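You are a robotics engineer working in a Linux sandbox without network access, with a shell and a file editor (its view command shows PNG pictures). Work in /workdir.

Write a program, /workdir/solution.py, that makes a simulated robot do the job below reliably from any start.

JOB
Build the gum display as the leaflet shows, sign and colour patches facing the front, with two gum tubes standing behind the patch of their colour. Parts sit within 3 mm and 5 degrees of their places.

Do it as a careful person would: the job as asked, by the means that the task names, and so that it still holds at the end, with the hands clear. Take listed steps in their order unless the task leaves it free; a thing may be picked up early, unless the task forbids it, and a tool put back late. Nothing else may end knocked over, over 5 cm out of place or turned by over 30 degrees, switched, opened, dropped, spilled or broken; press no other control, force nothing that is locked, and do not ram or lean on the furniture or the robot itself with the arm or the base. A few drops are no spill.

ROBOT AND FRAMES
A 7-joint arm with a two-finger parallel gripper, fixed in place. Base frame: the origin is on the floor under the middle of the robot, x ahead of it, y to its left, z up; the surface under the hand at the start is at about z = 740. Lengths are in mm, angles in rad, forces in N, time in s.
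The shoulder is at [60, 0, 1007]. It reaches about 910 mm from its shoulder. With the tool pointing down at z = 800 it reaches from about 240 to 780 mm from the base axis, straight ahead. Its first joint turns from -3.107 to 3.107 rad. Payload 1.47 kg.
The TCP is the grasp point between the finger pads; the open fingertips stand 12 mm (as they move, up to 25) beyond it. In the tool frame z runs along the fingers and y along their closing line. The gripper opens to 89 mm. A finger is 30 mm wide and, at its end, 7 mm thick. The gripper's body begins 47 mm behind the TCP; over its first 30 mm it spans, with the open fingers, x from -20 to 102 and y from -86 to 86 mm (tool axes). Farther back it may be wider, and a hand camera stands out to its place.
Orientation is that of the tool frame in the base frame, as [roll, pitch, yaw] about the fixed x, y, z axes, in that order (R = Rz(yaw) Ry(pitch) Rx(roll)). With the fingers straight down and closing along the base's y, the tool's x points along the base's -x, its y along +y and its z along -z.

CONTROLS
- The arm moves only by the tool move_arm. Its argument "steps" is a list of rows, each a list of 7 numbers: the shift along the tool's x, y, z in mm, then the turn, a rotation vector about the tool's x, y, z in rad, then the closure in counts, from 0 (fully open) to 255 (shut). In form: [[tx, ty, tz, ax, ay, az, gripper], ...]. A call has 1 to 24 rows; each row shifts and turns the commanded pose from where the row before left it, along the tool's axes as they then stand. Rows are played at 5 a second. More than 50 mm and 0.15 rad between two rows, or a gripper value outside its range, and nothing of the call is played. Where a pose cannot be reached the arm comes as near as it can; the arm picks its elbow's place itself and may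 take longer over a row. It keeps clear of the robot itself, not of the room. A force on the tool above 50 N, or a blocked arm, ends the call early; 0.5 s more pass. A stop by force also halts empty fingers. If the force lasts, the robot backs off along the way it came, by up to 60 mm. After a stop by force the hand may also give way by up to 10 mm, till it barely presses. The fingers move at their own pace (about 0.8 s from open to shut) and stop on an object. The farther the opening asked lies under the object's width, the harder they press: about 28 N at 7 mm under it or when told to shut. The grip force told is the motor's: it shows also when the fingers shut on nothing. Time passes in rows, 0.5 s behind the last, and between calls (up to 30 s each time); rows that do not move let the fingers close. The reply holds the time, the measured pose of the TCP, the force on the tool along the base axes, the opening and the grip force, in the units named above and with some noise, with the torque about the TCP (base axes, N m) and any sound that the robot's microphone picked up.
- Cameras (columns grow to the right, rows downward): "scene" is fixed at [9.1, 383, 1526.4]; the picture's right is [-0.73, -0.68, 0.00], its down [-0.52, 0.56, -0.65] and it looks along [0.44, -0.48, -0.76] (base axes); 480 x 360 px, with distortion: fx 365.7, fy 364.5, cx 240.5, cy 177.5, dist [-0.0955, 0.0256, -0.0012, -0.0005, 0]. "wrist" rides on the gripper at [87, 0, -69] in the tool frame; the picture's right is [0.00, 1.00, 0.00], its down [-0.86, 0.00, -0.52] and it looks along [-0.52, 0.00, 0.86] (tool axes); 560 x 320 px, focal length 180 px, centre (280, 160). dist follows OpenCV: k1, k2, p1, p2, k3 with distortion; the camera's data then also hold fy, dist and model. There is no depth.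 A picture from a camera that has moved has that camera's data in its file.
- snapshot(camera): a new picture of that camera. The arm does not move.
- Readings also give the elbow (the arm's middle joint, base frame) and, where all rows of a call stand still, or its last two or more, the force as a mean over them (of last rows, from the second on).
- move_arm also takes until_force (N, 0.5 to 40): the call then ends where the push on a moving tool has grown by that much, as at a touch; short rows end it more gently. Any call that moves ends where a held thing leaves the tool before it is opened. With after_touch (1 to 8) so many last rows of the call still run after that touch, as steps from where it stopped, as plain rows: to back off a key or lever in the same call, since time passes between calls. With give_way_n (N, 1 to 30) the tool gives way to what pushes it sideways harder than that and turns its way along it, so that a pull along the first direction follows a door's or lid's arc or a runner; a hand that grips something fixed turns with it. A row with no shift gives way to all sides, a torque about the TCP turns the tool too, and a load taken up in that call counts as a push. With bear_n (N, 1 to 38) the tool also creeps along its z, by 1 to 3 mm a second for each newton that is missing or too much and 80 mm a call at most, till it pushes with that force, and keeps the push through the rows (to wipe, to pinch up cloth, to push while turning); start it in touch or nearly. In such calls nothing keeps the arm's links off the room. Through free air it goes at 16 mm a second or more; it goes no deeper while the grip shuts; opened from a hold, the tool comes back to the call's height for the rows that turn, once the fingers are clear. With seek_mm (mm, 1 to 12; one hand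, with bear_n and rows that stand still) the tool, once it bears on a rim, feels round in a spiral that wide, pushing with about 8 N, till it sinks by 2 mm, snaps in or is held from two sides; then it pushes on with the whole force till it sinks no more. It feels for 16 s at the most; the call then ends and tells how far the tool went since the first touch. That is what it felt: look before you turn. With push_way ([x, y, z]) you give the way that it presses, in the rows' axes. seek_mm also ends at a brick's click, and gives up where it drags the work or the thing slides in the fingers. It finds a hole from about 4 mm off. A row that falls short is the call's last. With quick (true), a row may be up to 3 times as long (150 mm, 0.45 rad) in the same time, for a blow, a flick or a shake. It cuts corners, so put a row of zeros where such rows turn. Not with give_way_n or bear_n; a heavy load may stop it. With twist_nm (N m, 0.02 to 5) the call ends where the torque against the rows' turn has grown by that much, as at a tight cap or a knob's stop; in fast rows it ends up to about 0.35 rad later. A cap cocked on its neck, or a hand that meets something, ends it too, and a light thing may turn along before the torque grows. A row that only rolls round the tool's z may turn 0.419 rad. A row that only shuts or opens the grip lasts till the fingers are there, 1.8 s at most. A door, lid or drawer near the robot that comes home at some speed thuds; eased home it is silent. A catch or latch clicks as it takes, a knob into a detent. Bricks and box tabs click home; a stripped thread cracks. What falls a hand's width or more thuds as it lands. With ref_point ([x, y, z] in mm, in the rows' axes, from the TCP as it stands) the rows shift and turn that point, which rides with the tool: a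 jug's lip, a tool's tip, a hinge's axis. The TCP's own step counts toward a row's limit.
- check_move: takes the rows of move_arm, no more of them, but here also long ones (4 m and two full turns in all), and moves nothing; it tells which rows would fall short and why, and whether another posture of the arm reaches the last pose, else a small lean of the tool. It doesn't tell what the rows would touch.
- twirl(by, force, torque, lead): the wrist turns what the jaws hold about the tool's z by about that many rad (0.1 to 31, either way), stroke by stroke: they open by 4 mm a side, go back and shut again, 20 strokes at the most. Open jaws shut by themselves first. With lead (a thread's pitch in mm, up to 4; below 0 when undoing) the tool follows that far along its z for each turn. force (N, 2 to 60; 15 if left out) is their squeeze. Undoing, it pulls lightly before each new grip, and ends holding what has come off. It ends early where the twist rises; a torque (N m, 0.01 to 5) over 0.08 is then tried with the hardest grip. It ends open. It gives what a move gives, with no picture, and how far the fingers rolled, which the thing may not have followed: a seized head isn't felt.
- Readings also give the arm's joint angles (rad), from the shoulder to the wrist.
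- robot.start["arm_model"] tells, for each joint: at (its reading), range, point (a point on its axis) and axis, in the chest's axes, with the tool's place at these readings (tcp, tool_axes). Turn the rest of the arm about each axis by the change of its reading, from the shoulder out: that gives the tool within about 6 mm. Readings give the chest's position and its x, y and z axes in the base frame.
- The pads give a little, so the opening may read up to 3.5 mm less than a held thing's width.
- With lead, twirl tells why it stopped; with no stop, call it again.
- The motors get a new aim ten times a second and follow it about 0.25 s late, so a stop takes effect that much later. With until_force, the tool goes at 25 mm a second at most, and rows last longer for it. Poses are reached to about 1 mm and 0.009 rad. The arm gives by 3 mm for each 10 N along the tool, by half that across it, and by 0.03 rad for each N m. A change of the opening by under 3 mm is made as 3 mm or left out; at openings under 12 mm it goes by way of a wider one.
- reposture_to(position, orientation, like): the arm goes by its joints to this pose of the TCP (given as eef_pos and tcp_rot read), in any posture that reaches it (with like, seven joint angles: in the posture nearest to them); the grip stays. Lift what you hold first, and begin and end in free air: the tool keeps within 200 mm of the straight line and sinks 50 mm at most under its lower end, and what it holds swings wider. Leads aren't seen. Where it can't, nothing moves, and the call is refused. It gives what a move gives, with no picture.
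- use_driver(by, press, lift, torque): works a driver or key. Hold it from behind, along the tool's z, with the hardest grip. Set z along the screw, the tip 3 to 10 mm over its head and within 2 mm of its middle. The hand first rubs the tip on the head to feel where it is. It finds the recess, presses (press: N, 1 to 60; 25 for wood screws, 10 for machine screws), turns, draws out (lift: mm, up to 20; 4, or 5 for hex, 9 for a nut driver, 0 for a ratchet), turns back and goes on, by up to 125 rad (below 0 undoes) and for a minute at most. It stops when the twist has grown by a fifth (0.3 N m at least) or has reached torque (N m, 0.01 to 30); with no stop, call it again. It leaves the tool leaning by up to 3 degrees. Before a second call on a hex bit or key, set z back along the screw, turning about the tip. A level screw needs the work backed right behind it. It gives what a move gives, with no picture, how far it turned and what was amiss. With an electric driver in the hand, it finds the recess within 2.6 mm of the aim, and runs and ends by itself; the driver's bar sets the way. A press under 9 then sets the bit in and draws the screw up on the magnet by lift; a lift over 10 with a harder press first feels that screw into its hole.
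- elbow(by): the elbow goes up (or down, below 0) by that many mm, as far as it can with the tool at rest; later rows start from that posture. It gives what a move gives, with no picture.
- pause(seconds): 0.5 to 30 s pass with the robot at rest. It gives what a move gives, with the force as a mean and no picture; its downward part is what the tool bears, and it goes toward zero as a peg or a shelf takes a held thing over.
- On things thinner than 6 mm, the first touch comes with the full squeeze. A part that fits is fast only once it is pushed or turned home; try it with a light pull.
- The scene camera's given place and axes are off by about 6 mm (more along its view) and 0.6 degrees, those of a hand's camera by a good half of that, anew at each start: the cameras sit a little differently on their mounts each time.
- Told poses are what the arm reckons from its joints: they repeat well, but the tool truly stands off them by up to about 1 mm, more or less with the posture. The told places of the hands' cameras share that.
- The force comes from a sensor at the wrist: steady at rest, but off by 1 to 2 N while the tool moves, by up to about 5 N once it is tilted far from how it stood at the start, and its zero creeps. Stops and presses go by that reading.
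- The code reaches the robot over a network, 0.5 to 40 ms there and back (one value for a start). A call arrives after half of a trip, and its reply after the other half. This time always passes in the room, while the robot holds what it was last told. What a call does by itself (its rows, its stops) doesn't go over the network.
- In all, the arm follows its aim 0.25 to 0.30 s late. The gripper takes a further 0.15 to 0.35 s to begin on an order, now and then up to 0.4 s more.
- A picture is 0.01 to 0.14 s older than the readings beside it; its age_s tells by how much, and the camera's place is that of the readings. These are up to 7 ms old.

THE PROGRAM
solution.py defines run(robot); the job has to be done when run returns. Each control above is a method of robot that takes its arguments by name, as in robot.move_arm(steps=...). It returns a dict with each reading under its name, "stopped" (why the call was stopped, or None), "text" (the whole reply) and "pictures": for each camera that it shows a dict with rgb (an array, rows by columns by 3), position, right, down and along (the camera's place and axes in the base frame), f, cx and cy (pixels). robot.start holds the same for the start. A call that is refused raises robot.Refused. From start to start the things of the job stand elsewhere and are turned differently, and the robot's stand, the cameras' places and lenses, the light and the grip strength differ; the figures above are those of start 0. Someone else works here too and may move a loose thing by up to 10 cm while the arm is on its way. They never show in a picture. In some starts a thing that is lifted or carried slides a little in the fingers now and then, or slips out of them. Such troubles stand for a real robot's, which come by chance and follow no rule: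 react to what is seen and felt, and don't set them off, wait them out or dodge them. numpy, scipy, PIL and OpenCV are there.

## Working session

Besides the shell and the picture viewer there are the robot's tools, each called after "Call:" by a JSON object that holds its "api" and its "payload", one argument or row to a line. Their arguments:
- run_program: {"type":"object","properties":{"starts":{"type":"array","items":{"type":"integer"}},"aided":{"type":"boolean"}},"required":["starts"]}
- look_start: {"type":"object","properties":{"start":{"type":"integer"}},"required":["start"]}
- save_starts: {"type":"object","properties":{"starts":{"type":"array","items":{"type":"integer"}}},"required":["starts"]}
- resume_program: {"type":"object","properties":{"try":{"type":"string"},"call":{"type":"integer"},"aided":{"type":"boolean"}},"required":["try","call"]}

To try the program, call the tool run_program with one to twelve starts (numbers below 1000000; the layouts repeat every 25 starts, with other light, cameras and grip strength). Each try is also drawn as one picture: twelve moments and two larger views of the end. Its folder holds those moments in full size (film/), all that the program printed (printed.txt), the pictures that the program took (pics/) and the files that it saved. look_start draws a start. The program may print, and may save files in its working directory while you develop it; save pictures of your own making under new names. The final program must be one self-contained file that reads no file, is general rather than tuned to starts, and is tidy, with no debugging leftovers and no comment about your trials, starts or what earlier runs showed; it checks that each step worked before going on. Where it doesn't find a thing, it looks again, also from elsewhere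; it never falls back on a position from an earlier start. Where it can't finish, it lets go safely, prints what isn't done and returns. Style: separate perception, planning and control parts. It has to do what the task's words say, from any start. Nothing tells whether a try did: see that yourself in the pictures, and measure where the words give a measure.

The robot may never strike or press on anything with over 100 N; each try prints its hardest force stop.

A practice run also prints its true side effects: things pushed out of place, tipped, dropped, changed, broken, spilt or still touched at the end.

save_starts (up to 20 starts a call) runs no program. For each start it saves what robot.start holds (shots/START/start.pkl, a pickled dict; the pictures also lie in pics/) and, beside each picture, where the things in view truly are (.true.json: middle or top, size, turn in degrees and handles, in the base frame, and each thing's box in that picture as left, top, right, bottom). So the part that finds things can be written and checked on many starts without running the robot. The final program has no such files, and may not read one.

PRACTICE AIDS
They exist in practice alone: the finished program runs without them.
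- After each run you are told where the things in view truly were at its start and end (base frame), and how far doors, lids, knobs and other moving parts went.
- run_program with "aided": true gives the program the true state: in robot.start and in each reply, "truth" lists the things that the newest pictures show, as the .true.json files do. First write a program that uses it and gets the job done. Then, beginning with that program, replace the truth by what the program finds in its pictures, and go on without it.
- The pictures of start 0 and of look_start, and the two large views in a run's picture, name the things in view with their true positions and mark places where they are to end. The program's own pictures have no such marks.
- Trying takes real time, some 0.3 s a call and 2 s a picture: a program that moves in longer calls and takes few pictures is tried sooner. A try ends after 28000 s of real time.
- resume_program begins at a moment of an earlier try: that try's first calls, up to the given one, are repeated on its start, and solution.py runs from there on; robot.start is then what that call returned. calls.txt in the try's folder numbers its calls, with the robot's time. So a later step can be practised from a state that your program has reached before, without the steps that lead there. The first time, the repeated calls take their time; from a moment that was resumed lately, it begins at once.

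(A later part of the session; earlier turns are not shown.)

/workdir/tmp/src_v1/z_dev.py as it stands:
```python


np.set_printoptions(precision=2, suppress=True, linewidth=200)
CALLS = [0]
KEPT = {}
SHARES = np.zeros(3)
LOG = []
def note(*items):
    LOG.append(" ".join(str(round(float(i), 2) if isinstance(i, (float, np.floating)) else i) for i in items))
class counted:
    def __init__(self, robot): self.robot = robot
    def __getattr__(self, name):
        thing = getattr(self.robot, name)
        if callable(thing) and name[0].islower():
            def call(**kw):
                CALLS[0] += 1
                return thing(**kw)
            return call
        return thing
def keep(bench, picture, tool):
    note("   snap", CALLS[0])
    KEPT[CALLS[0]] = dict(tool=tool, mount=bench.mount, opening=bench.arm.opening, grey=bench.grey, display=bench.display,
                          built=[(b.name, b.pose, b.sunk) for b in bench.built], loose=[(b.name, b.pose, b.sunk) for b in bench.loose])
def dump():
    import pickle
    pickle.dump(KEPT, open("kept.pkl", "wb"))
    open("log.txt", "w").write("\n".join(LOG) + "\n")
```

```bash
cd /workdir; ls; ls src; wc -l src/*.py; cat build.sh; cat tests.py
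```

```text
ab.py
ba1.py
ba2.py
ba3.py
ba4.py
build.sh
devfit.py
devlib.py
dv.py
exp1.py
exp2.py
exp3.py
full.py
head_dev.py
kv.py
montage.py
pairs.py
pics
rs.py
runs
shots
solution.py
src
start0
sub.py
t_a.py
t_base.py
t_bias.py
t_c.py
t_d.py
t_e.py
t_f.py
t_fa.py
t_held.py
t_p.py
t_plan.py
t_s.py
t_s2.py
t_sl.py
t_sl2.py
t_sl3.py
t_sl4.py
t_survey.py
t_tm.py
t_v.py
tests.py
tmp
a_model.py
b_edges.py
c_find.py
d_plan.py
e_arm.py
f_bench.py
g_job.py
z_dev.py
   447 src/a_model.py
   281 src/b_edges.py
   321 src/c_find.py
   363 src/d_plan.py
   165 src/e_arm.py
   285 src/f_bench.py
   313 src/g_job.py
    63 src/z_dev.py
  2238 total
#!/bin/bash
# dev build: full.py (with notes) -> solution.py ; "./build.sh final" strips the notes
cd /workdir; cat src/[a-g]_*.py > tmp/body.py
if [ "$1" = final ]; then grep -v '#DEV' tmp/body.py > solution.py; else cat tmp/body.py src/z_dev.py tests.py > full.py; cp full.py solution.py; fi
TESTS = [("sign post", (-110, 20, 15), (0, -0.25, 0), 0.2),
 ("side panel", (-160, 10, 15), (0.25, 0, 0), 0.1),
 ("tall wall", (-20, -20, 45), (0, -0.25, 0), 0.3),
]
```

```bash
cd /workdir; cat src/a_model.py src/d_plan.py
```

```text
"""Builds the gum display of the leaflet and stocks it with gum tubes.

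The file has five parts: geometry and the shapes of the kit, perception, planning, control,
and the job itself. Lengths are in mm, angles in rad; a pose is a 4 x 4 matrix.
"""
from contextlib import suppress
from dataclasses import dataclass, replace
from functools import cached_property, lru_cache
from itertools import islice, product

import cv2
import numpy as np
from scipy.ndimage import gaussian_filter, gaussian_filter1d, map_coordinates
from scipy.optimize import least_squares, linear_sum_assignment
from scipy.spatial import ConvexHull, cKDTree
from scipy.spatial.transform import Rotation

cv2.setNumThreads(1)


class Trouble(Exception):
    """The job cannot go on."""


class Setback(Trouble):
    """A step did not work out, but can be begun again."""


class Dropped(Setback):
    """The fingers have lost what they held."""


# ======================================================================================
# Geometry
# ======================================================================================

X, Y, Z = np.eye(3)
HALF_TURN = np.diag([-1.0, -1.0, 1.0, 1.0])


def turn(vector):
    return Rotation.from_rotvec(np.asarray(vector, float)).as_matrix()


def pose(position=(0, 0, 0), rotation=None):
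    matrix = np.eye(4)
    matrix[:3, 3] = position
    if rotation is not None:
        matrix[:3, :3] = rotation
    return matrix


def upright(position, yaw):
    return pose(position, turn(Z * yaw))


def inverse(frame):
    return pose(-frame[:3, :3].T @ frame[:3, 3], frame[:3, :3].T)


def carry(frame, points):
    return np.asarray(points, float) @ frame[:3, :3].T + frame[:3, 3]


def shifted(frame, shift):
    return pose(frame[:3, 3] + shift, frame[:3, :3])


def nudged(frame, twist):
    """The frame after a shift and a turn along its own axes."""
    return frame @ pose(twist[:3], turn(twist[3:]))


def offset(frame, other):
    """The twist that takes frame to other, along the axes of frame."""
    step = inverse(frame) @ other
    return np.r_[step[:3, 3], Rotation.from_matrix(step[:3, :3]).as_rotvec()]


def heading(frame):
    return np.arctan2(frame[1, 0], frame[0, 0])


def levelling(frame):
    """The least turn, as a vector, that makes one of the frame's axes vertical."""
    axis = frame[:3, np.abs(frame[2, :3]).argmax()]
    axis = axis * np.sign(axis[2])
    return unit(np.cross(axis, Z)) * np.arccos(min(axis[2], 1))


def wrapped(angle):
    return (angle + np.pi) % (2 * np.pi) - np.pi


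def unit(vectors):
    return vectors / np.maximum(np.linalg.norm(vectors, axis=-1, keepdims=True), 1e-9)


def circle(radius, count, centre=(0, 0)):
    angles = 2 * np.pi * np.arange(count) / count
    return np.c_[np.cos(angles), np.sin(angles)] * radius + centre


def rectangle(x0, x1, y0, y1):
    return np.array([(x0, y0), (x1, y0), (x1, y1), (x0, y1)], float)


def extruded(outline, axis, level):
    """A flat outline as points in space, at the given level along the axis."""
    return np.insert(np.asarray(outline, float), axis, level, axis=1)


def prism(outline, axis, low, high):
    return np.vstack([extruded(outline, axis, low), extruded(outline, axis, high)])


class Solid:
    """A convex body, held as its corners and its bounding planes."""

    def __init__(self, corners):
        self.corners = np.asarray(corners, float)
        planes = np.unique(np.round(ConvexHull(self.corners).equations, 5), axis=0)
        self.normals, self.levels = planes[:, :3], -planes[:, 3]

    def distance(self, points):
        """A lower bound of each point's distance from the solid; negative inside it."""
        return (points @ self.normals.T - self.levels).max(axis=1)

    def span(self, points, direction):
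        """How far along the direction the line through each point enters and leaves the solid."""
        rate = self.normals @ direction
        rate = np.where(np.abs(rate) < 1e-6, 1e-6, rate)
        crossing = (self.levels - points @ self.normals.T) / rate
        return crossing[:, rate < 0].max(axis=1), crossing[:, rate > 0].min(axis=1)

    def blocks(self, eye, points, grow):
        """Which sight lines from the eye to the points cross the solid, grown by a margin."""
        gap = self.levels + grow - self.normals @ eye
        rate = (points - eye) @ self.normals.T
        crossing = gap / np.where(np.abs(rate) < 1e-9, 1e-9, rate)
        enter = np.where(rate < 0, crossing, 0).max(axis=1)
        leave = np.where(rate >= 0, crossing, 1).min(axis=1)
        return np.maximum(enter, 0) < np.minimum(leave, 1)


class Shape:
    """A rigid thing: convex solids that fill it, and the edges that a camera may see."""

    SPACING = 1.25

    def __init__(self, colour=None, period=2 * np.pi):
        self.colour = colour
        self.period = period  # the turn about z after which its outline is the same; 0 if round
        self.solids = []
        self.edges = []

    def add_edge(self, start, end, face, other_face, kind="sharp"):
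        """kind: 'sharp' has corners at its ends, 'arc' has none, 'round' shows only in profile."""
        self.edges.append((start, end, face, other_face, kind))

    def add_prism_edges(self, outline, axis, low, high, curved=False):
        """The edges of an anticlockwise outline that is drawn out along an axis."""
        along = np.eye(3)[axis]
        sides = np.roll(outline, -1, axis=0) - outline
        normals = extruded(unit(np.c_[sides[:, 1], -sides[:, 0]]), axis, 0)
        lower, upper = extruded(outline, axis, low), extruded(outline, axis, high)
        for i, normal in enumerate(normals):
            j = (i + 1) % len(outline)
            blunt = normal @ normals[j] > 0.35 and max(abs(normal[2]), abs(normals[j][2])) > 0.9
            self.add_edge(lower[i], lower[j], -along, normal, "arc" if curved else "sharp")
            self.add_edge(upper[i], upper[j], along, normal, "arc" if curved else "sharp")
            self.add_edge(lower[j], upper[j], normal, normals[j], "round" if curved or blunt else "sharp")

    def add_opening(self, outline, height, curved=False):
        """The rim of a hole in a top face."""
        rim = extruded(outline, 2, height)
        for start, end in zip(rim, np.roll(rim, -1, axis=0)):
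            self.add_edge(start, end, Z, Z, "arc" if curved else "sharp")

    @cached_property
    def hull(self):
        return Solid(np.vstack([solid.corners for solid in self.solids]))

    @cached_property
    def bounds(self):
        return self.hull.corners.min(axis=0), self.hull.corners.max(axis=0)

    @property
    def middle(self):
        return np.mean(self.bounds, axis=0)

    @property
    def size(self):
        return self.bounds[1] - self.bounds[0]

    def turned(self, vector):
        """The pose that turns the shape about its middle."""
        return pose(self.middle, turn(vector)) @ pose(-self.middle)

    @cached_property
    def box(self):
        low, high = self.bounds
        return Solid(prism(rectangle(low[0], high[0], low[1], high[1]), 2, low[2], high[2]))

    @cached_property
    def samples(self):
        """Points along all edges, as a table of arrays."""
        rows = []
        for number, (start, end, face, other_face, kind) in enumerate(self.edges):
            length = np.linalg.norm(end - start)
            count = int(length / 2 / self.SPACING)
            if kind == "arc":
                number = -1 - round(start[2])
            for rank in range(-count, count + 1):
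                along = rank * self.SPACING
                rows.append(((start + end) / 2 + along * (end - start) / length,
                             (end - start) / length, face, other_face, number, rank,
                             99.0 if kind == "arc" else length / 2 - abs(along), kind == "round"))
        names = "point tangent face other_face edge rank margin round".split()
        return {name: np.array(column) for name, column in zip(names, zip(*rows))}

    @cached_property
    def crown(self):
        """Points round the top faces, the angles of their normals, and a point on top, mid-way."""
        table = self.samples
        faces = np.stack([table["face"], table["other_face"]])
        rows = np.flatnonzero((faces[..., 2].max(axis=0) > 0.9) & (np.abs(table["tangent"][:, 2]) < 0.4))
        rows = rows[table["point"][rows, 2] > self.top(table["point"][rows]) - 1]
        rows = rows[np.linspace(0, len(rows) - 1, min(len(rows), 80)).astype(int)]
        normals = np.arctan2(table["tangent"][rows, 0], -table["tangent"][rows, 1])
        spot = np.array([[4.5, 0, 0]] if self.bounds[1][0] > 5 else [[0, 9, 0]], float)
        return table["point"][rows], normals, spot[0] + Z * self.top(spot)

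    def top(self, points):
        """The height of the hull's top over each of the points."""
        up = self.hull.normals[:, 2] > 0.5
        normals, levels = self.hull.normals[up], self.hull.levels[up]
        return ((levels - points[:, :2] @ normals[:, :2].T) / normals[:, 2]).min(axis=1)

    @cached_property
    def skin(self):
        """Points on the edges and across the faces of the solids, for clearance tests."""
        clouds = []
        for solid in self.solids:
            pairs = np.array(np.triu_indices(len(solid.corners), 1)).T
            for start, end in solid.corners[pairs]:
                clouds.append(np.linspace(start, end, int(np.linalg.norm(end - start) / 3) + 2))
        cloud = np.vstack(clouds)
        depth = np.min([solid.distance(cloud) for solid in self.solids], axis=0)
        cloud = cloud[depth > -0.5]
        return cloud[np.unique(np.round(cloud / 2.5), axis=0, return_index=True)[1]]


@dataclass(eq=False)
class Body:
    """A shape at a pose. The lowest `sunk` mm of it are hidden in a rack."""
    name: str
    shape: Shape
    pose: np.ndarray
    sunk: float = -1.0

    @property
    def position(self):
        return self.pose[:3, 3]

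    @property
    def kind(self):
        return self.name.split()[-1]

    @property
    def centre(self):
        return carry(self.pose, self.shape.middle)

    @property
    def corners(self):
        return carry(self.pose, self.shape.hull.corners)

    @property
    def stands(self):
        return bool(self.pose[2, 2] > 0.9992)

    def at(self, new_pose):
        return replace(self, pose=new_pose)


# ======================================================================================
# The kit, as the leaflet shows it
#
# The display's frame lies on top of the base, midway between its two slots: x points to
# the back, y to the left, z up. A part's frame lies in the middle of its underside and is
# parallel to the display's frame once the part is in place.
# ======================================================================================

THICKNESS = 5.0
NOTCH = 5.6
CHAMFER = 1.5
BASE_HEIGHT = 22.0
BASE_FRONT, BASE_BACK, BASE_HALF_WIDTH = -72.0, 93.0, 113.7
SLOT_Y, SLOT_DEPTH = 95.0, 14.0
WALL_PITCH, LANE_PITCH = 48.0, 47.5
STEP_HEIGHT, DIVIDER_LEVEL = 28.0, 30.0
POST_X, POST_Y, POST_HEIGHT, SOCKET_DEPTH, FORK_DEPTH = 76.0, 75.0, 135.0, 14.0, 30.0
TUBE_RADIUS, TUBE_HEIGHT = 17.5, 76.0
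RACK_FLOOR, RACK_DEPTH = 4.0, 12.0
LEVELS = np.array([0, RACK_FLOOR, RACK_FLOOR + RACK_DEPTH, BASE_HEIGHT, BASE_HEIGHT + STEP_HEIGHT])  # over the mat
LANES = LANE_PITCH * np.array([1.5, 0.5, -0.5, -1.5])
PATCH_HEIGHT = 23.0
FLAVOURS = ("teal", "orange", "purple", "white")


def notched_line(half_length, first, last, notches, width):
    """The upper or lower border of a plate; notches are pairs of place and inner level."""
    def level(place):
        return np.interp(place, (-half_length, half_length), (first, last))

    line = [(-half_length, first)]
    for place, inner in notches:
        left, right = place - width / 2, place + width / 2
        bevel = CHAMFER * np.sign(inner - level(place))
        line += [(left - CHAMFER, level(left - CHAMFER)), (left, level(left) + bevel), (left, inner),
                 (right, inner), (right, level(right) + bevel), (right + CHAMFER, level(right + CHAMFER))]
    return np.array(line + [(half_length, last)], float)


def plate(colour, axis, length, heights, above=(), below=(), thickness=THICKNESS, notch=NOTCH):
    """An upright plate whose faces look along the axis, with notches from above and below."""
    top = notched_line(length / 2, *heights, above, notch)
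    bottom = notched_line(length / 2, 0, 0, below, notch)
    shape = Shape(colour, np.pi if heights[0] == heights[1] else 2 * np.pi)
    shape.add_prism_edges(np.vstack([bottom, top[::-1]]), axis, -thickness / 2, thickness / 2)
    cuts = np.unique(np.r_[top[:, 0], bottom[:, 0]])
    for left, right in zip(cuts, cuts[1:]):
        strip = [(place, np.interp(place + inward, *line.T)) for line in (top, bottom)
                 for place, inward in ((left, 1e-4), (right, -1e-4))]
        shape.solids.append(Solid(prism(strip, axis, -thickness / 2, thickness / 2)))
    return shape


def wall(height):
    return plate("yellow", 0, 216, (height, height),
                 above=[(lane * LANE_PITCH, (height + 30) / 2) for lane in (-1, 0, 1)],
                 below=[(side * SLOT_Y, height / 2) for side in (-1, 1)])


def base_plate():
    shape = Shape("white")
    outline = rectangle(BASE_FRONT, BASE_BACK, -BASE_HALF_WIDTH, BASE_HALF_WIDTH)
    shape.solids.append(Solid(prism(outline, 2, -BASE_HEIGHT, 0)))
    shape.add_opening(outline, 0)
    for side in (-1, 1):
        slot, socket = side * SLOT_Y, side * POST_Y
        shape.add_opening(rectangle(-62.3, 62.3, slot - NOTCH / 2, slot + NOTCH / 2), 0)
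        shape.add_opening(rectangle(POST_X - 6.3, POST_X + 6.3, socket - 8.3, socket + 8.3), 0)
    return shape


def step_block():
    shape = Shape("black", np.pi)
    outline = rectangle(-19, 19, -88, 88)
    shape.solids.append(Solid(prism(outline, 2, 0, STEP_HEIGHT)))
    shape.add_prism_edges(outline, 2, 0, STEP_HEIGHT)
    for side in (-1, 1):
        shape.add_opening(circle(4.3, 12, (0, side * LANE_PITCH)), STEP_HEIGHT, curved=True)
    return shape


def gum_tube(colour):
    shape = Shape(colour, 0)
    shape.solids.append(Solid(prism(circle(TUBE_RADIUS - 0.2, 12), 2, 0, TUBE_HEIGHT)))
    shape.add_prism_edges(circle(TUBE_RADIUS, 40), 2, 0, TUBE_HEIGHT, curved=True)
    return shape


BASE = base_plate()
BASE_TURNED = BASE.turned(np.pi * Z)  # the other pose in which the base has the same outline
SHAPES = {
    "side panel": plate("red", 1, 124, (60, 98), above=[(-WALL_PITCH, 35), (0, 44), (WALL_PITCH, 49)]),
    "step block": step_block(),
    "tall wall": wall(74),
    "medium wall": wall(64),
    "low wall": wall(46),
    "lane divider": plate("blue", 1, 120, (24, 48), below=[(-WALL_PITCH, 8), (0, 17), (WALL_PITCH, 22)]),
    "sign post": plate("red", 1, 12, (POST_HEIGHT, POST_HEIGHT), above=[(0, POST_HEIGHT - FORK_DEPTH)],
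                       thickness=16, notch=3.6),
    "header sign": plate("white", 0, 210, (72, 72), thickness=3),
    **{f"{colour} gum tube": gum_tube(colour) for colour in FLAVOURS},
< truncated lines 387-503 >
...dies] + [np.full((1, 3), 999.0)])
    cloud = np.vstack([cloud - back[:3, :3] @ shift for shift in shifts])
    low, high = mover.shape.bounds
    cloud = cloud[((cloud > low - 15) & (cloud < high + 15)).all(axis=1)]
    return min(solid.distance(cloud).min(initial=15) for solid in mover.shape.solids)


def clear_of_bench(tool, opening, display):
    """Whether the hand keeps off the mat, and off the leaflet that leans back behind the display."""
    x, _, z = carry(inverse(display), hand(tool, opening).corners).T + [[0], [0], [BASE_HEIGHT]]
    return z.min() > 0 and z.max() > 170 and (x < 145 + 0.5 * z).all()


def route(start, end, load, bodies, floor):
    """Up, across and down, high enough for the load (bodies in the tool's frame) to pass over all."""
    corners = np.vstack([body.corners for body in load])
    hang = max(-(corners @ tool[2, :3]).min() for tool in between(start, end, np.linspace(0, 1, 7)))
    span = end[:2, 3] - start[:2, 3]
    for body in bodies:
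        points = carry(body.pose, body.shape.skin[::7]) - [*start[:2, 3], 0]
        share = np.clip(points[:, :2] @ span / (span @ span + 1), 0, 1)
        if (np.linalg.norm(points[:, :2] - share[:, None] * span, axis=1) < 130).any():
            floor = max(floor, body.corners[:, 2].max())
    rises = [floor + 35 + hang - tool[2, 3] for tool in (start, end)]
    return [shifted(tool, Z * rise) for tool, rise in zip((start, end), rises) if rise > 1] + [end]


@dataclass
class Step:
    """A part and its place in the display."""
    name: str
    place: tuple
    entry: float           # over the place, where the part first meets its neighbours
    play: tuple = (0, 0)   # how far along x and y it may come to stand from the place
    sidestep: float = 0.0  # to the left of the place: where it is first set down, to leave a finger room

    @property
    def shape(self):
        return SHAPES[self.name]

    @property
    def goal(self):
        return pose(self.place)

    @property
    def mouth(self):
        return self.place + self.entry * Z

    @property
    def body(self):
        return Body(self.name, self.shape, self.goal, max(-self.place[2], 0) + 1)

    def holds(self, part, display):
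        """Whether the part stands in this place, or so nearly that it only needs to be set right."""
        miss = carry(inverse(display), part.position) - self.place
        return part.stands and (np.abs(miss) < np.r_[self.play, 3] + 2).all()

    @property
    def free(self):
        return np.array(self.play) > 0

    @property
    def shortfall(self):
        """Within this height over its place there is nothing that the part could be caught on."""
        return 20.0 if self.free.all() else 6.0


def building_steps():
    sides = (-1, 1)
    return [*(Step("side panel", (0, side * SLOT_Y, -SLOT_DEPTH), SLOT_DEPTH) for side in sides),
            Step("step block", (WALL_PITCH / 2, 0, 0), 26),
            Step("tall wall", (WALL_PITCH, 0, 0), 81),
            Step("medium wall", (0, 0, 0), 66),
            Step("low wall", (-WALL_PITCH, 0, 0), 52),
            *(Step("lane divider", (0, lane * LANE_PITCH, DIVIDER_LEVEL), 74 - DIVIDER_LEVEL) for lane in (1, 0, -1)),
            *(Step("sign post", (POST_X, side * POST_Y, -SOCKET_DEPTH), SOCKET_DEPTH) for side in sides),
            Step("header sign", (POST_X, 0, POST_HEIGHT - SOCKET_DEPTH - FORK_DEPTH), FORK_DEPTH, (0, 8))]


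def stocking_steps(colours):
    """The back row, then the front row; colours are those of the patches from left to right."""
    return [Step(f"{colour} gum tube", (x, y, z), 80 - z, (3, 3), -2.0 * (y < LANES[0]))
            for x, z in ((WALL_PITCH / 2, STEP_HEIGHT), (-WALL_PITCH / 2, 0)) for colour, y in zip(colours, LANES)]


@dataclass
class Grip:
    """The ways to take a standing part from above, best first."""
    axis: int       # of the part, along which the fingers close
    spots: tuple    # along the top: on a lopsided part to its back, else towards the camera's side
    depths: tuple   # of the fingertips under the top
    leans: tuple = (0.0, 0.15, -0.15, 0.3, -0.3, 0.45)
    rolls: tuple = (0.0,)  # a roll tips the hand towards one finger
    berth: float = 5.0     # between each finger and the part on the way to it
    gap: float = 5.0       # the same when it is let go


GRIPS = {
    "panel": Grip(1, (5, 24), (32, 26, 20)),
    "block": Grip(0, (0, 15, -15), (22, 16, 11), gap=4),
    "wall": Grip(0, (0, 24, -24), (30, 24, 18)),
    "divider": Grip(1, (24, -24), (26, 20, 15)),
    "post": Grip(1, (0,), (40, 30), gap=4),
    "sign": Grip(0, (45,), (34, 26, 20), gap=6),
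    "tube": Grip(1, (0,), (20, 16, 13, 10), (0.2, 0.0, 0.35, 0.5), gap=1.8),
}
SLANTED = dict(leans=(0.0,), rolls=(0.2, -0.2, 0.3, -0.3, 0.4, -0.4))  # for a tight spot
SHALLOW = dict(depths=(7,), leans=(0.0, 0.2, -0.2), berth=2.0)  # only the thin fingertips go between neighbours
TOUCHING = dict(depths=(0,), berth=0.0)  # for pressing on the top
STAGES = [(-25, 0, 0)] + [(x, y, -BASE_HEIGHT) for x in (-125, -160, -195) for y in (0, -70, -140, -210)]
STAGE_FRONT = -250.0  # things are put down for a while on the base, or on the mat between it and this line


@dataclass(eq=False)
class Grasp:
    part: Body
    hold: np.ndarray  # the tool's pose in the part's frame
    width: float
    depth: float
    berth: float = 5.0
    gap: float = 5.0

    @property
    def tool(self):
        return self.part.pose @ self.hold

    @property
    def above(self):
        """The tool's pose on its way to the grasp, with the fingertips well over the part."""
        direction = way_out(self.tool)
        return shifted(self.tool, direction * max(55, (self.part.corners[:, 2].max() + 45 - self.tool[2, 3]) / direction[2]))

    @property
    def opening(self):
        return self.width + 2 * self.berth

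    @property
    def release(self):
        return self.width + 2 * self.gap


def top_grasps(part, grip):
    """The grip's ways to take the part, each with a cost."""
    width = part.shape.size[grip.axis]
    for picks in product(*map(enumerate, (grip.spots, grip.depths, grip.leans, grip.rolls, (0, np.pi)))):
        ranks, (along, depth, lean, roll, side) = zip(*picks)
        yaw = side + np.pi / 2 * (1 + grip.axis)
        spot = along * (X if part.shape.period > np.pi else tool_turn(yaw)[:, 0])
        spot[2] = part.shape.top(spot[None])[0] - depth
        hold = pose(spot, tool_turn(yaw, lean) @ turn(X * roll)) @ pose(-Z * fingertip(width))
        yield np.dot(ranks, (1.5, 1.2, 1, 0.5, 0.1)), Grasp(part, hold, width, depth, grip.berth, grip.gap)


def spun(grasp):
    """The grasp itself or, on a round part, the same grasp from all sides, each with a cost."""
    part = grasp.part
    if part.shape.period:
        return [(0, grasp)]
    easiest = azimuth(part.pose) + np.pi - tool_yaw(grasp.tool)
    return [(0.3 * abs(spin), replace(grasp, part=part.at(part.pose @ upright((0, 0, 0), easiest + spin))))
            for spin in np.linspace(-2, 2, 9)]


def hand_room(tool, opening, bodies):
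    """The room round the hand on its way down to the pose; none if the wrist can't turn so."""
    if abs(wrist_angle(tool)) > 2.5:
        return 0.0
    return clearance(hand(tool, opening), bodies, np.outer((0, 12, 30, 55, 85), way_out(tool)))


def crowding(room):
    return 0.7 * max(6 - room, 0)


def nearby(bodies, point, distance=260):
    return [body for body in bodies if np.linalg.norm(body.position[:2] - point[:2]) < distance]


def in_sight(tool, mount, bodies):
    """Whether the hand camera sees the place between the fingers."""
    eye, middle = (tool @ mount)[:3, 3], tool[None, :3, 3]
    return not any(body.shape.hull.blocks(carry(inverse(body.pose), eye), carry(inverse(body.pose), middle), 2)[0]
                   for body in bodies)


def roomy_moves(part, grip, goal, others, mount):
    """Pairs of a grasp and the goal that leave the hand room where the part stands and at its goal, best first."""
    here, there = nearby(others, part.position), nearby(others, goal[:3, 3])
    options = []
    for cost, plain in top_grasps(part, grip):
        tool = goal @ plain.hold
        room = hand_room(tool, plain.release, there)
        if room < 1 or not in_sight(tool, mount, there) or clearance(hand(plain.tool, plain.opening), [part]) < 1.5:
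            continue
        for spin_cost, grasp in spun(plain):
            other_room = hand_room(grasp.tool, grasp.opening, here)
            if other_room > 1:
                options.append((cost + spin_cost + crowding(room) + crowding(other_room), grasp))
                grasp.rooms = np.array([room, other_room])  #DEV
    return [(grasp, goal) for _, grasp in sorted(options, key=lambda option: option[0])]


def grasps_in_place(part, grip, others):
    """The grasps that leave the hand room on a part that is to stay where it is, best first."""
    options = [(cost + crowding(room), grasp) for cost, grasp in top_grasps(part, grip)
               if (room := hand_room(grasp.tool, grasp.opening, others)) > 0.3]
    return [grasp for _, grasp in sorted(options, key=lambda option: option[0])]


def side_grasp(part, spot, axes):
    """The deepest grasp through the spot that stays above the part's lowest point, with its area of contact."""
    hull = part.shape.hull
    depth = min(8 - hull.span(spot[None], axes[:, 2])[0][0], 30)
    tip = pose(spot + axes[:, 2] * (depth + hull.span(spot[None], axes[:, 2])[0][0]), axes)
    lowest = carry(part.pose @ tip, [(-15, 0, 0), (15, 0, 0)])[:, 2].min()
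    excess = max(part.corners[:, 2].min() + 0.7 - lowest, 0) / -(part.pose @ tip)[2, 2]
    tip = tip @ pose(-Z * excess)
    pad = carry(tip, [(x, 0, -z) for x in range(-15, 16) for z in range(36)])
    enter, leave = hull.span(pad, axes[:, 1])
    met = leave - enter > 2
    if met.sum() < 15 or leave[met].max() - enter[met].min() > FULL_OPENING - 8:
        return None, 0
    near, far = enter[met].min(), leave[met].max()
    hold = tip @ pose((0, (near + far) / 2, -fingertip(far - near)))
    return Grasp(part, hold, far - near, depth + 10, berth=min(5, (FULL_OPENING - far + near) / 2)), met.sum()


def side_grasps(part):
    """Ways to take a part that lies anyhow, across either of its short sides, each with a cost."""
    shape = part.shape
    first, second, length = np.eye(3)[np.argsort(shape.size)]
    for (closing, third), share, angle, side in product(((first, second), (second, first)), np.linspace(-1, 1, 5),
                                                        np.arange(24) * np.pi / 12, (-1, 1)):
        inward = np.cos(angle) * third + np.sin(angle) * length
        if part.pose[2, :3] @ inward < -0.55 and (shape.period or closing[1]):
            along = share * (shape.size @ length / 2 - 20)
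            axes = np.c_[np.cross(side * closing, inward), side * closing, inward]
            grasp, area = side_grasp(part, shape.middle + along * length, axes)
            if grasp:
                yield (40 + 2 * abs(along)) / area, grasp


def wrist_joint(tool):
    """About where the arm's sixth joint is: behind the tool, and beside it towards the forearm."""
    along = tool[:3, 2]
    swing = turn(unit(np.cross(-Z, along)) * np.arccos(np.clip(-along[2], -1, 1)))
    return tool[:3, 3] - WRIST_LENGTH * along - WRIST_OFFSET * swing @ turn(Z * azimuth(tool)) @ X


def strain(tool):
    """A cost for how far the tool is from pointing down, and the wrist from a handy distance to the shoulder."""
    distance = np.linalg.norm(wrist_joint(tool) - SHOULDER)
    return np.arccos(np.clip(-tool[2, 2], -1, 1)) ** 2 + (max(220 - distance, distance - 590, 0) / 40) ** 2


def arm_room(tool, opening, bodies, display):
    """The room round a hand that may be slanted far, and round the wrist behind it."""
    joint = wrist_joint(tool)
    if not clear_of_bench(tool, opening, display) or joint[2] < display[2, 3] + WRIST_RADIUS:
        return 0.0
    gaps = [body.shape.box.distance(carry(inverse(body.pose), [joint]))[0] - WRIST_RADIUS for body in bodies]
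    return min(gaps + [hand_room(tool, opening, nearby(bodies, tool[:3, 3], 400))])


def resting_poses(part, racks, things, display):
    """Free poses for the part outside the display, each with a cost.

    Upright is best. Next comes a half-way stop on another side, a thin part on its end in a slot; last, as it lies."""
    slots = [rack.pose @ spin for rack in racks if rack.kind == part.kind for spin in (pose(), HALF_TURN)]
    stages = [display @ upright(stage, yaw) for stage in STAGES for yaw in np.arange(8) * np.pi / 4]
    pivot = np.eye(3)[GRIPS[part.kind].axis]
    quarters = [part.shape.turned(pivot * side * np.pi / 2) for side in (-1, 1)]
    options = [(0, slot, pose()) for slot in slots] + [(0.5, stage, pose()) for stage in stages]
    options += [(50, home, quarter) for home in (slots if part.shape.size.min() <= THICKNESS else stages)
                for quarter in quarters if abs(quarter[2, :3] @ part.pose[2, :3]) < 0.7 and not part.stands]
    lying = pose((0, 0, 0), turn(levelling(part.pose)) @ part.pose[:3, :3]) @ pose(-part.shape.middle)
    options += [(100, stage, lying) for stage in stages if not part.stands]
    for cost, home, attitude in options:
        body = part.at(home @ attitude)
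        body = part.at(shifted(body.pose, Z * (home[2, 3] - body.corners[:, 2].min())))
        others = things if any(home is slot for slot in slots) else things + racks
        distance = np.linalg.norm(body.centre - part.centre)
        if (carry(inverse(display), body.corners)[:, 0].min() > STAGE_FRONT and (distance > 20 or not part.stands)
                and clearance(body, others, [6 * Z]) > 3):
            yield cost + distance / 300, body.pose


def homeward_moves(part, goals, others, display):
    """Pairs of a grasp and one of the goals for a part that has fallen or stands in a tight spot, best first."""
    grasps, options = list(side_grasps(part)), []
    if part.stands:
        grasps += top_grasps(part, replace(GRIPS[part.kind], **SLANTED))
        grasps = [(cost + spin_cost, grasp) for cost, plain in grasps for spin_cost, grasp in spun(plain)]
    for cost, grasp in grasps:
        room = arm_room(grasp.tool, grasp.opening, others, display)
        if room > 0.3 and clearance(hand(grasp.tool, grasp.opening), [part]) > 2:
            cost += strain(grasp.tool) + 0.3 * crowding(room)
            options += [(cost + goal_cost + strain(goal @ grasp.hold), grasp, goal)
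                        for goal_cost, goal in goals if (goal @ grasp.hold)[2, 2] < 0.05]
    for _, grasp, goal in sorted(options, key=lambda option: option[0]):
        if arm_room(goal @ grasp.hold, grasp.opening, others, display) > 4:
            yield grasp, goal


def feet(held, tool):
    """The lowest corners of a held part's box with the tool at that pose, in the tool's frame."""
    corners = carry(held.pose, held.shape.box.corners)
    return corners[np.argsort(corners @ tool[2, :3])[:4]]
```

```bash
cd /workdir; sed -n 380,447p src/a_model.py; echo -------; sed -n 1,60p src/d_plan.py
```

```text
    "medium wall": wall(64),
    "low wall": wall(46),
    "lane divider": plate("blue", 1, 120, (24, 48), below=[(-WALL_PITCH, 8), (0, 17), (WALL_PITCH, 22)]),
    "sign post": plate("red", 1, 12, (POST_HEIGHT, POST_HEIGHT), above=[(0, POST_HEIGHT - FORK_DEPTH)],
                       thickness=16, notch=3.6),
    "header sign": plate("white", 0, 210, (72, 72), thickness=3),
    **{f"{colour} gum tube": gum_tube(colour) for colour in FLAVOURS},
}


def footing(name):
    """How high a waiting part stands over the mat, and how much of it its rack hides."""
    if name.endswith(("tube", "block")):
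        return 0.0, 1.0
    return RACK_FLOOR, 18.0 if name == "sign post" else RACK_DEPTH + 1


def rack_under(part):
    """The piece of rack round the foot of a waiting part."""
    (left, near, _), (right, far, _) = part.shape.bounds
    shape = Shape()
    shape.solids.append(Solid(prism(rectangle(left - 17, right + 17, near - 17, far + 17), 2, -RACK_FLOOR, RACK_DEPTH)))
    return Body(f"rack of a {part.kind}", shape, part.pose)


# ======================================================================================
# The hand, in the tool's frame
# ======================================================================================

FULL_OPENING = 88.8
LINK = 55.0


def link_angle(opening):
    return np.arcsin((opening / 2 - 8.95) / LINK)


def fingertip(opening):
    """How far the fingertips stand beyond the TCP: they swing on parallel links."""
    return LINK * np.cos(link_angle(opening)) - 30.0


@lru_cache(maxsize=None)
def hand_shape(opening):
    shape = Shape()
    tip, inner, swing = fingertip(opening), opening / 2, link_angle(opening)
    pivot = np.array([35.0, -91.0])
    joint = pivot + LINK * np.array([np.sin(swing), np.cos(swing)])
    elbow = pivot + 49.8 * np.array([np.sin(swing + 0.383), np.cos(swing + 0.383)])
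    pieces = [(rectangle(inner, inner + 7, tip - 8, tip), 15),
              (rectangle(inner, inner + 11.5, tip - 40, tip - 8), 16),
              ([(inner, tip - 40), (inner + 19, tip - 40), (inner + 33, tip - 56),
                (inner + 33, tip - 68), (inner, tip - 68)], 17),
              ([(inner, tip - 68), (inner + 22, tip - 68), (30, -76), (10, -76)], 18),
              (np.vstack([circle(7.5, 6, corner) for corner in (pivot, elbow, joint)]), 8)]
    for outline, half_width in pieces:
        for side in (-1, 1):
            shape.solids.append(Solid(prism(np.array(outline) * (side, 1), 0, -half_width, half_width)))
    housing = np.vstack([extruded(rectangle(-26, 26, -51, 51), 2, -66), extruded(circle(44, 8), 2, -150)])
    wrist = prism(circle(48, 8), 2, -260, -150)
    electronics = prism(rectangle(-58, -30, -19, 19), 2, -130, -77)
    camera = prism([(30, -130), (110, -90), (103, -60), (75, -66), (30, -110)], 1, -20, 20)
    shape.solids += [Solid(corners) for corners in (housing, wrist, electronics, camera)]
    return shape


def hand(tool, opening):
    return Body("hand", hand_shape(int(round(opening))), tool)
-------


# ======================================================================================
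# Planning
# ======================================================================================

DOWN = np.diag([-1.0, 1.0, -1.0])
SHOULDER = np.array([60.0, 0.0, 1007.0])
WRIST_LENGTH, WRIST_OFFSET, WRIST_RADIUS = 247.0, 76.0, 70.0


def tool_turn(yaw, lean=0.0):
    """The tool pointing down with its camera looking towards the yaw; a lean lifts the camera."""
    return turn(Z * yaw) @ turn(Y * lean) @ DOWN


def tool_yaw(tool):
    return np.arctan2(-tool[0, 1], tool[1, 1])


def azimuth(frame):
    return np.arctan2(frame[1, 3], frame[0, 3])


def wrist_angle(tool):
    """Roughly where the last joint stands with the tool at this pose."""
    return wrapped(np.pi + azimuth(tool) - tool_yaw(tool))


def between(start, end, shares):
    """Poses on the straight way between two, with the turn that keeps the wrist off its stop."""
    spin = wrapped(azimuth(end) - azimuth(start)) + wrist_angle(start) - wrist_angle(end)
    rest = Rotation.from_matrix(start[:3, :3].T @ turn(-Z * spin) @ end[:3, :3]).as_rotvec()
    return [pose(start[:3, 3] + share * (end[:3, 3] - start[:3, 3]),
                 turn(Z * spin * share) @ start[:3, :3] @ turn(rest * share)) for share in shares]


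def way(start, end, stride, swing=0.14):
    """Even steps from one pose to another, none longer than the stride or the swing."""
    first = offset(start, between(start, end, [0.01])[0]) * 100
    count = int(max(np.linalg.norm(first[:3]) / stride, 1.1 * np.linalg.norm(first[3:]) / swing)) + 1
    shares = np.arange(1, count + 1) / count
    if count > 2 and stride > 15:
        shares = np.r_[0.25 / count, 0.9 / count, (np.arange(1, count - 1) + 0.8) / count, 1 - 0.3 / count, 1]
    return between(start, end, shares)


def way_out(tool):
    """The most upward direction that runs between the fingers."""
    return unit(Z - tool[2, 1] * tool[:3, 1])


def clearance(mover, bodies, shifts=((0, 0, 0),)):
    """The least gap between a body and the others, when it is moved by each of the shifts."""
    back = inverse(mover.pose)
    cloud = np.vstack([carry(back @ body.pose, body.shape.skin) for body in bodies] + [np.full((1, 3), 999.0)])
    cloud = np.vstack([cloud - back[:3, :3] @ shift for shift in shifts])
    low, high = mover.shape.bounds
    cloud = cloud[((cloud > low - 15) & (cloud < high + 15)).all(axis=1)]
    return min(solid.distance(cloud).min(initial=15) for solid in mover.shape.solids)
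```

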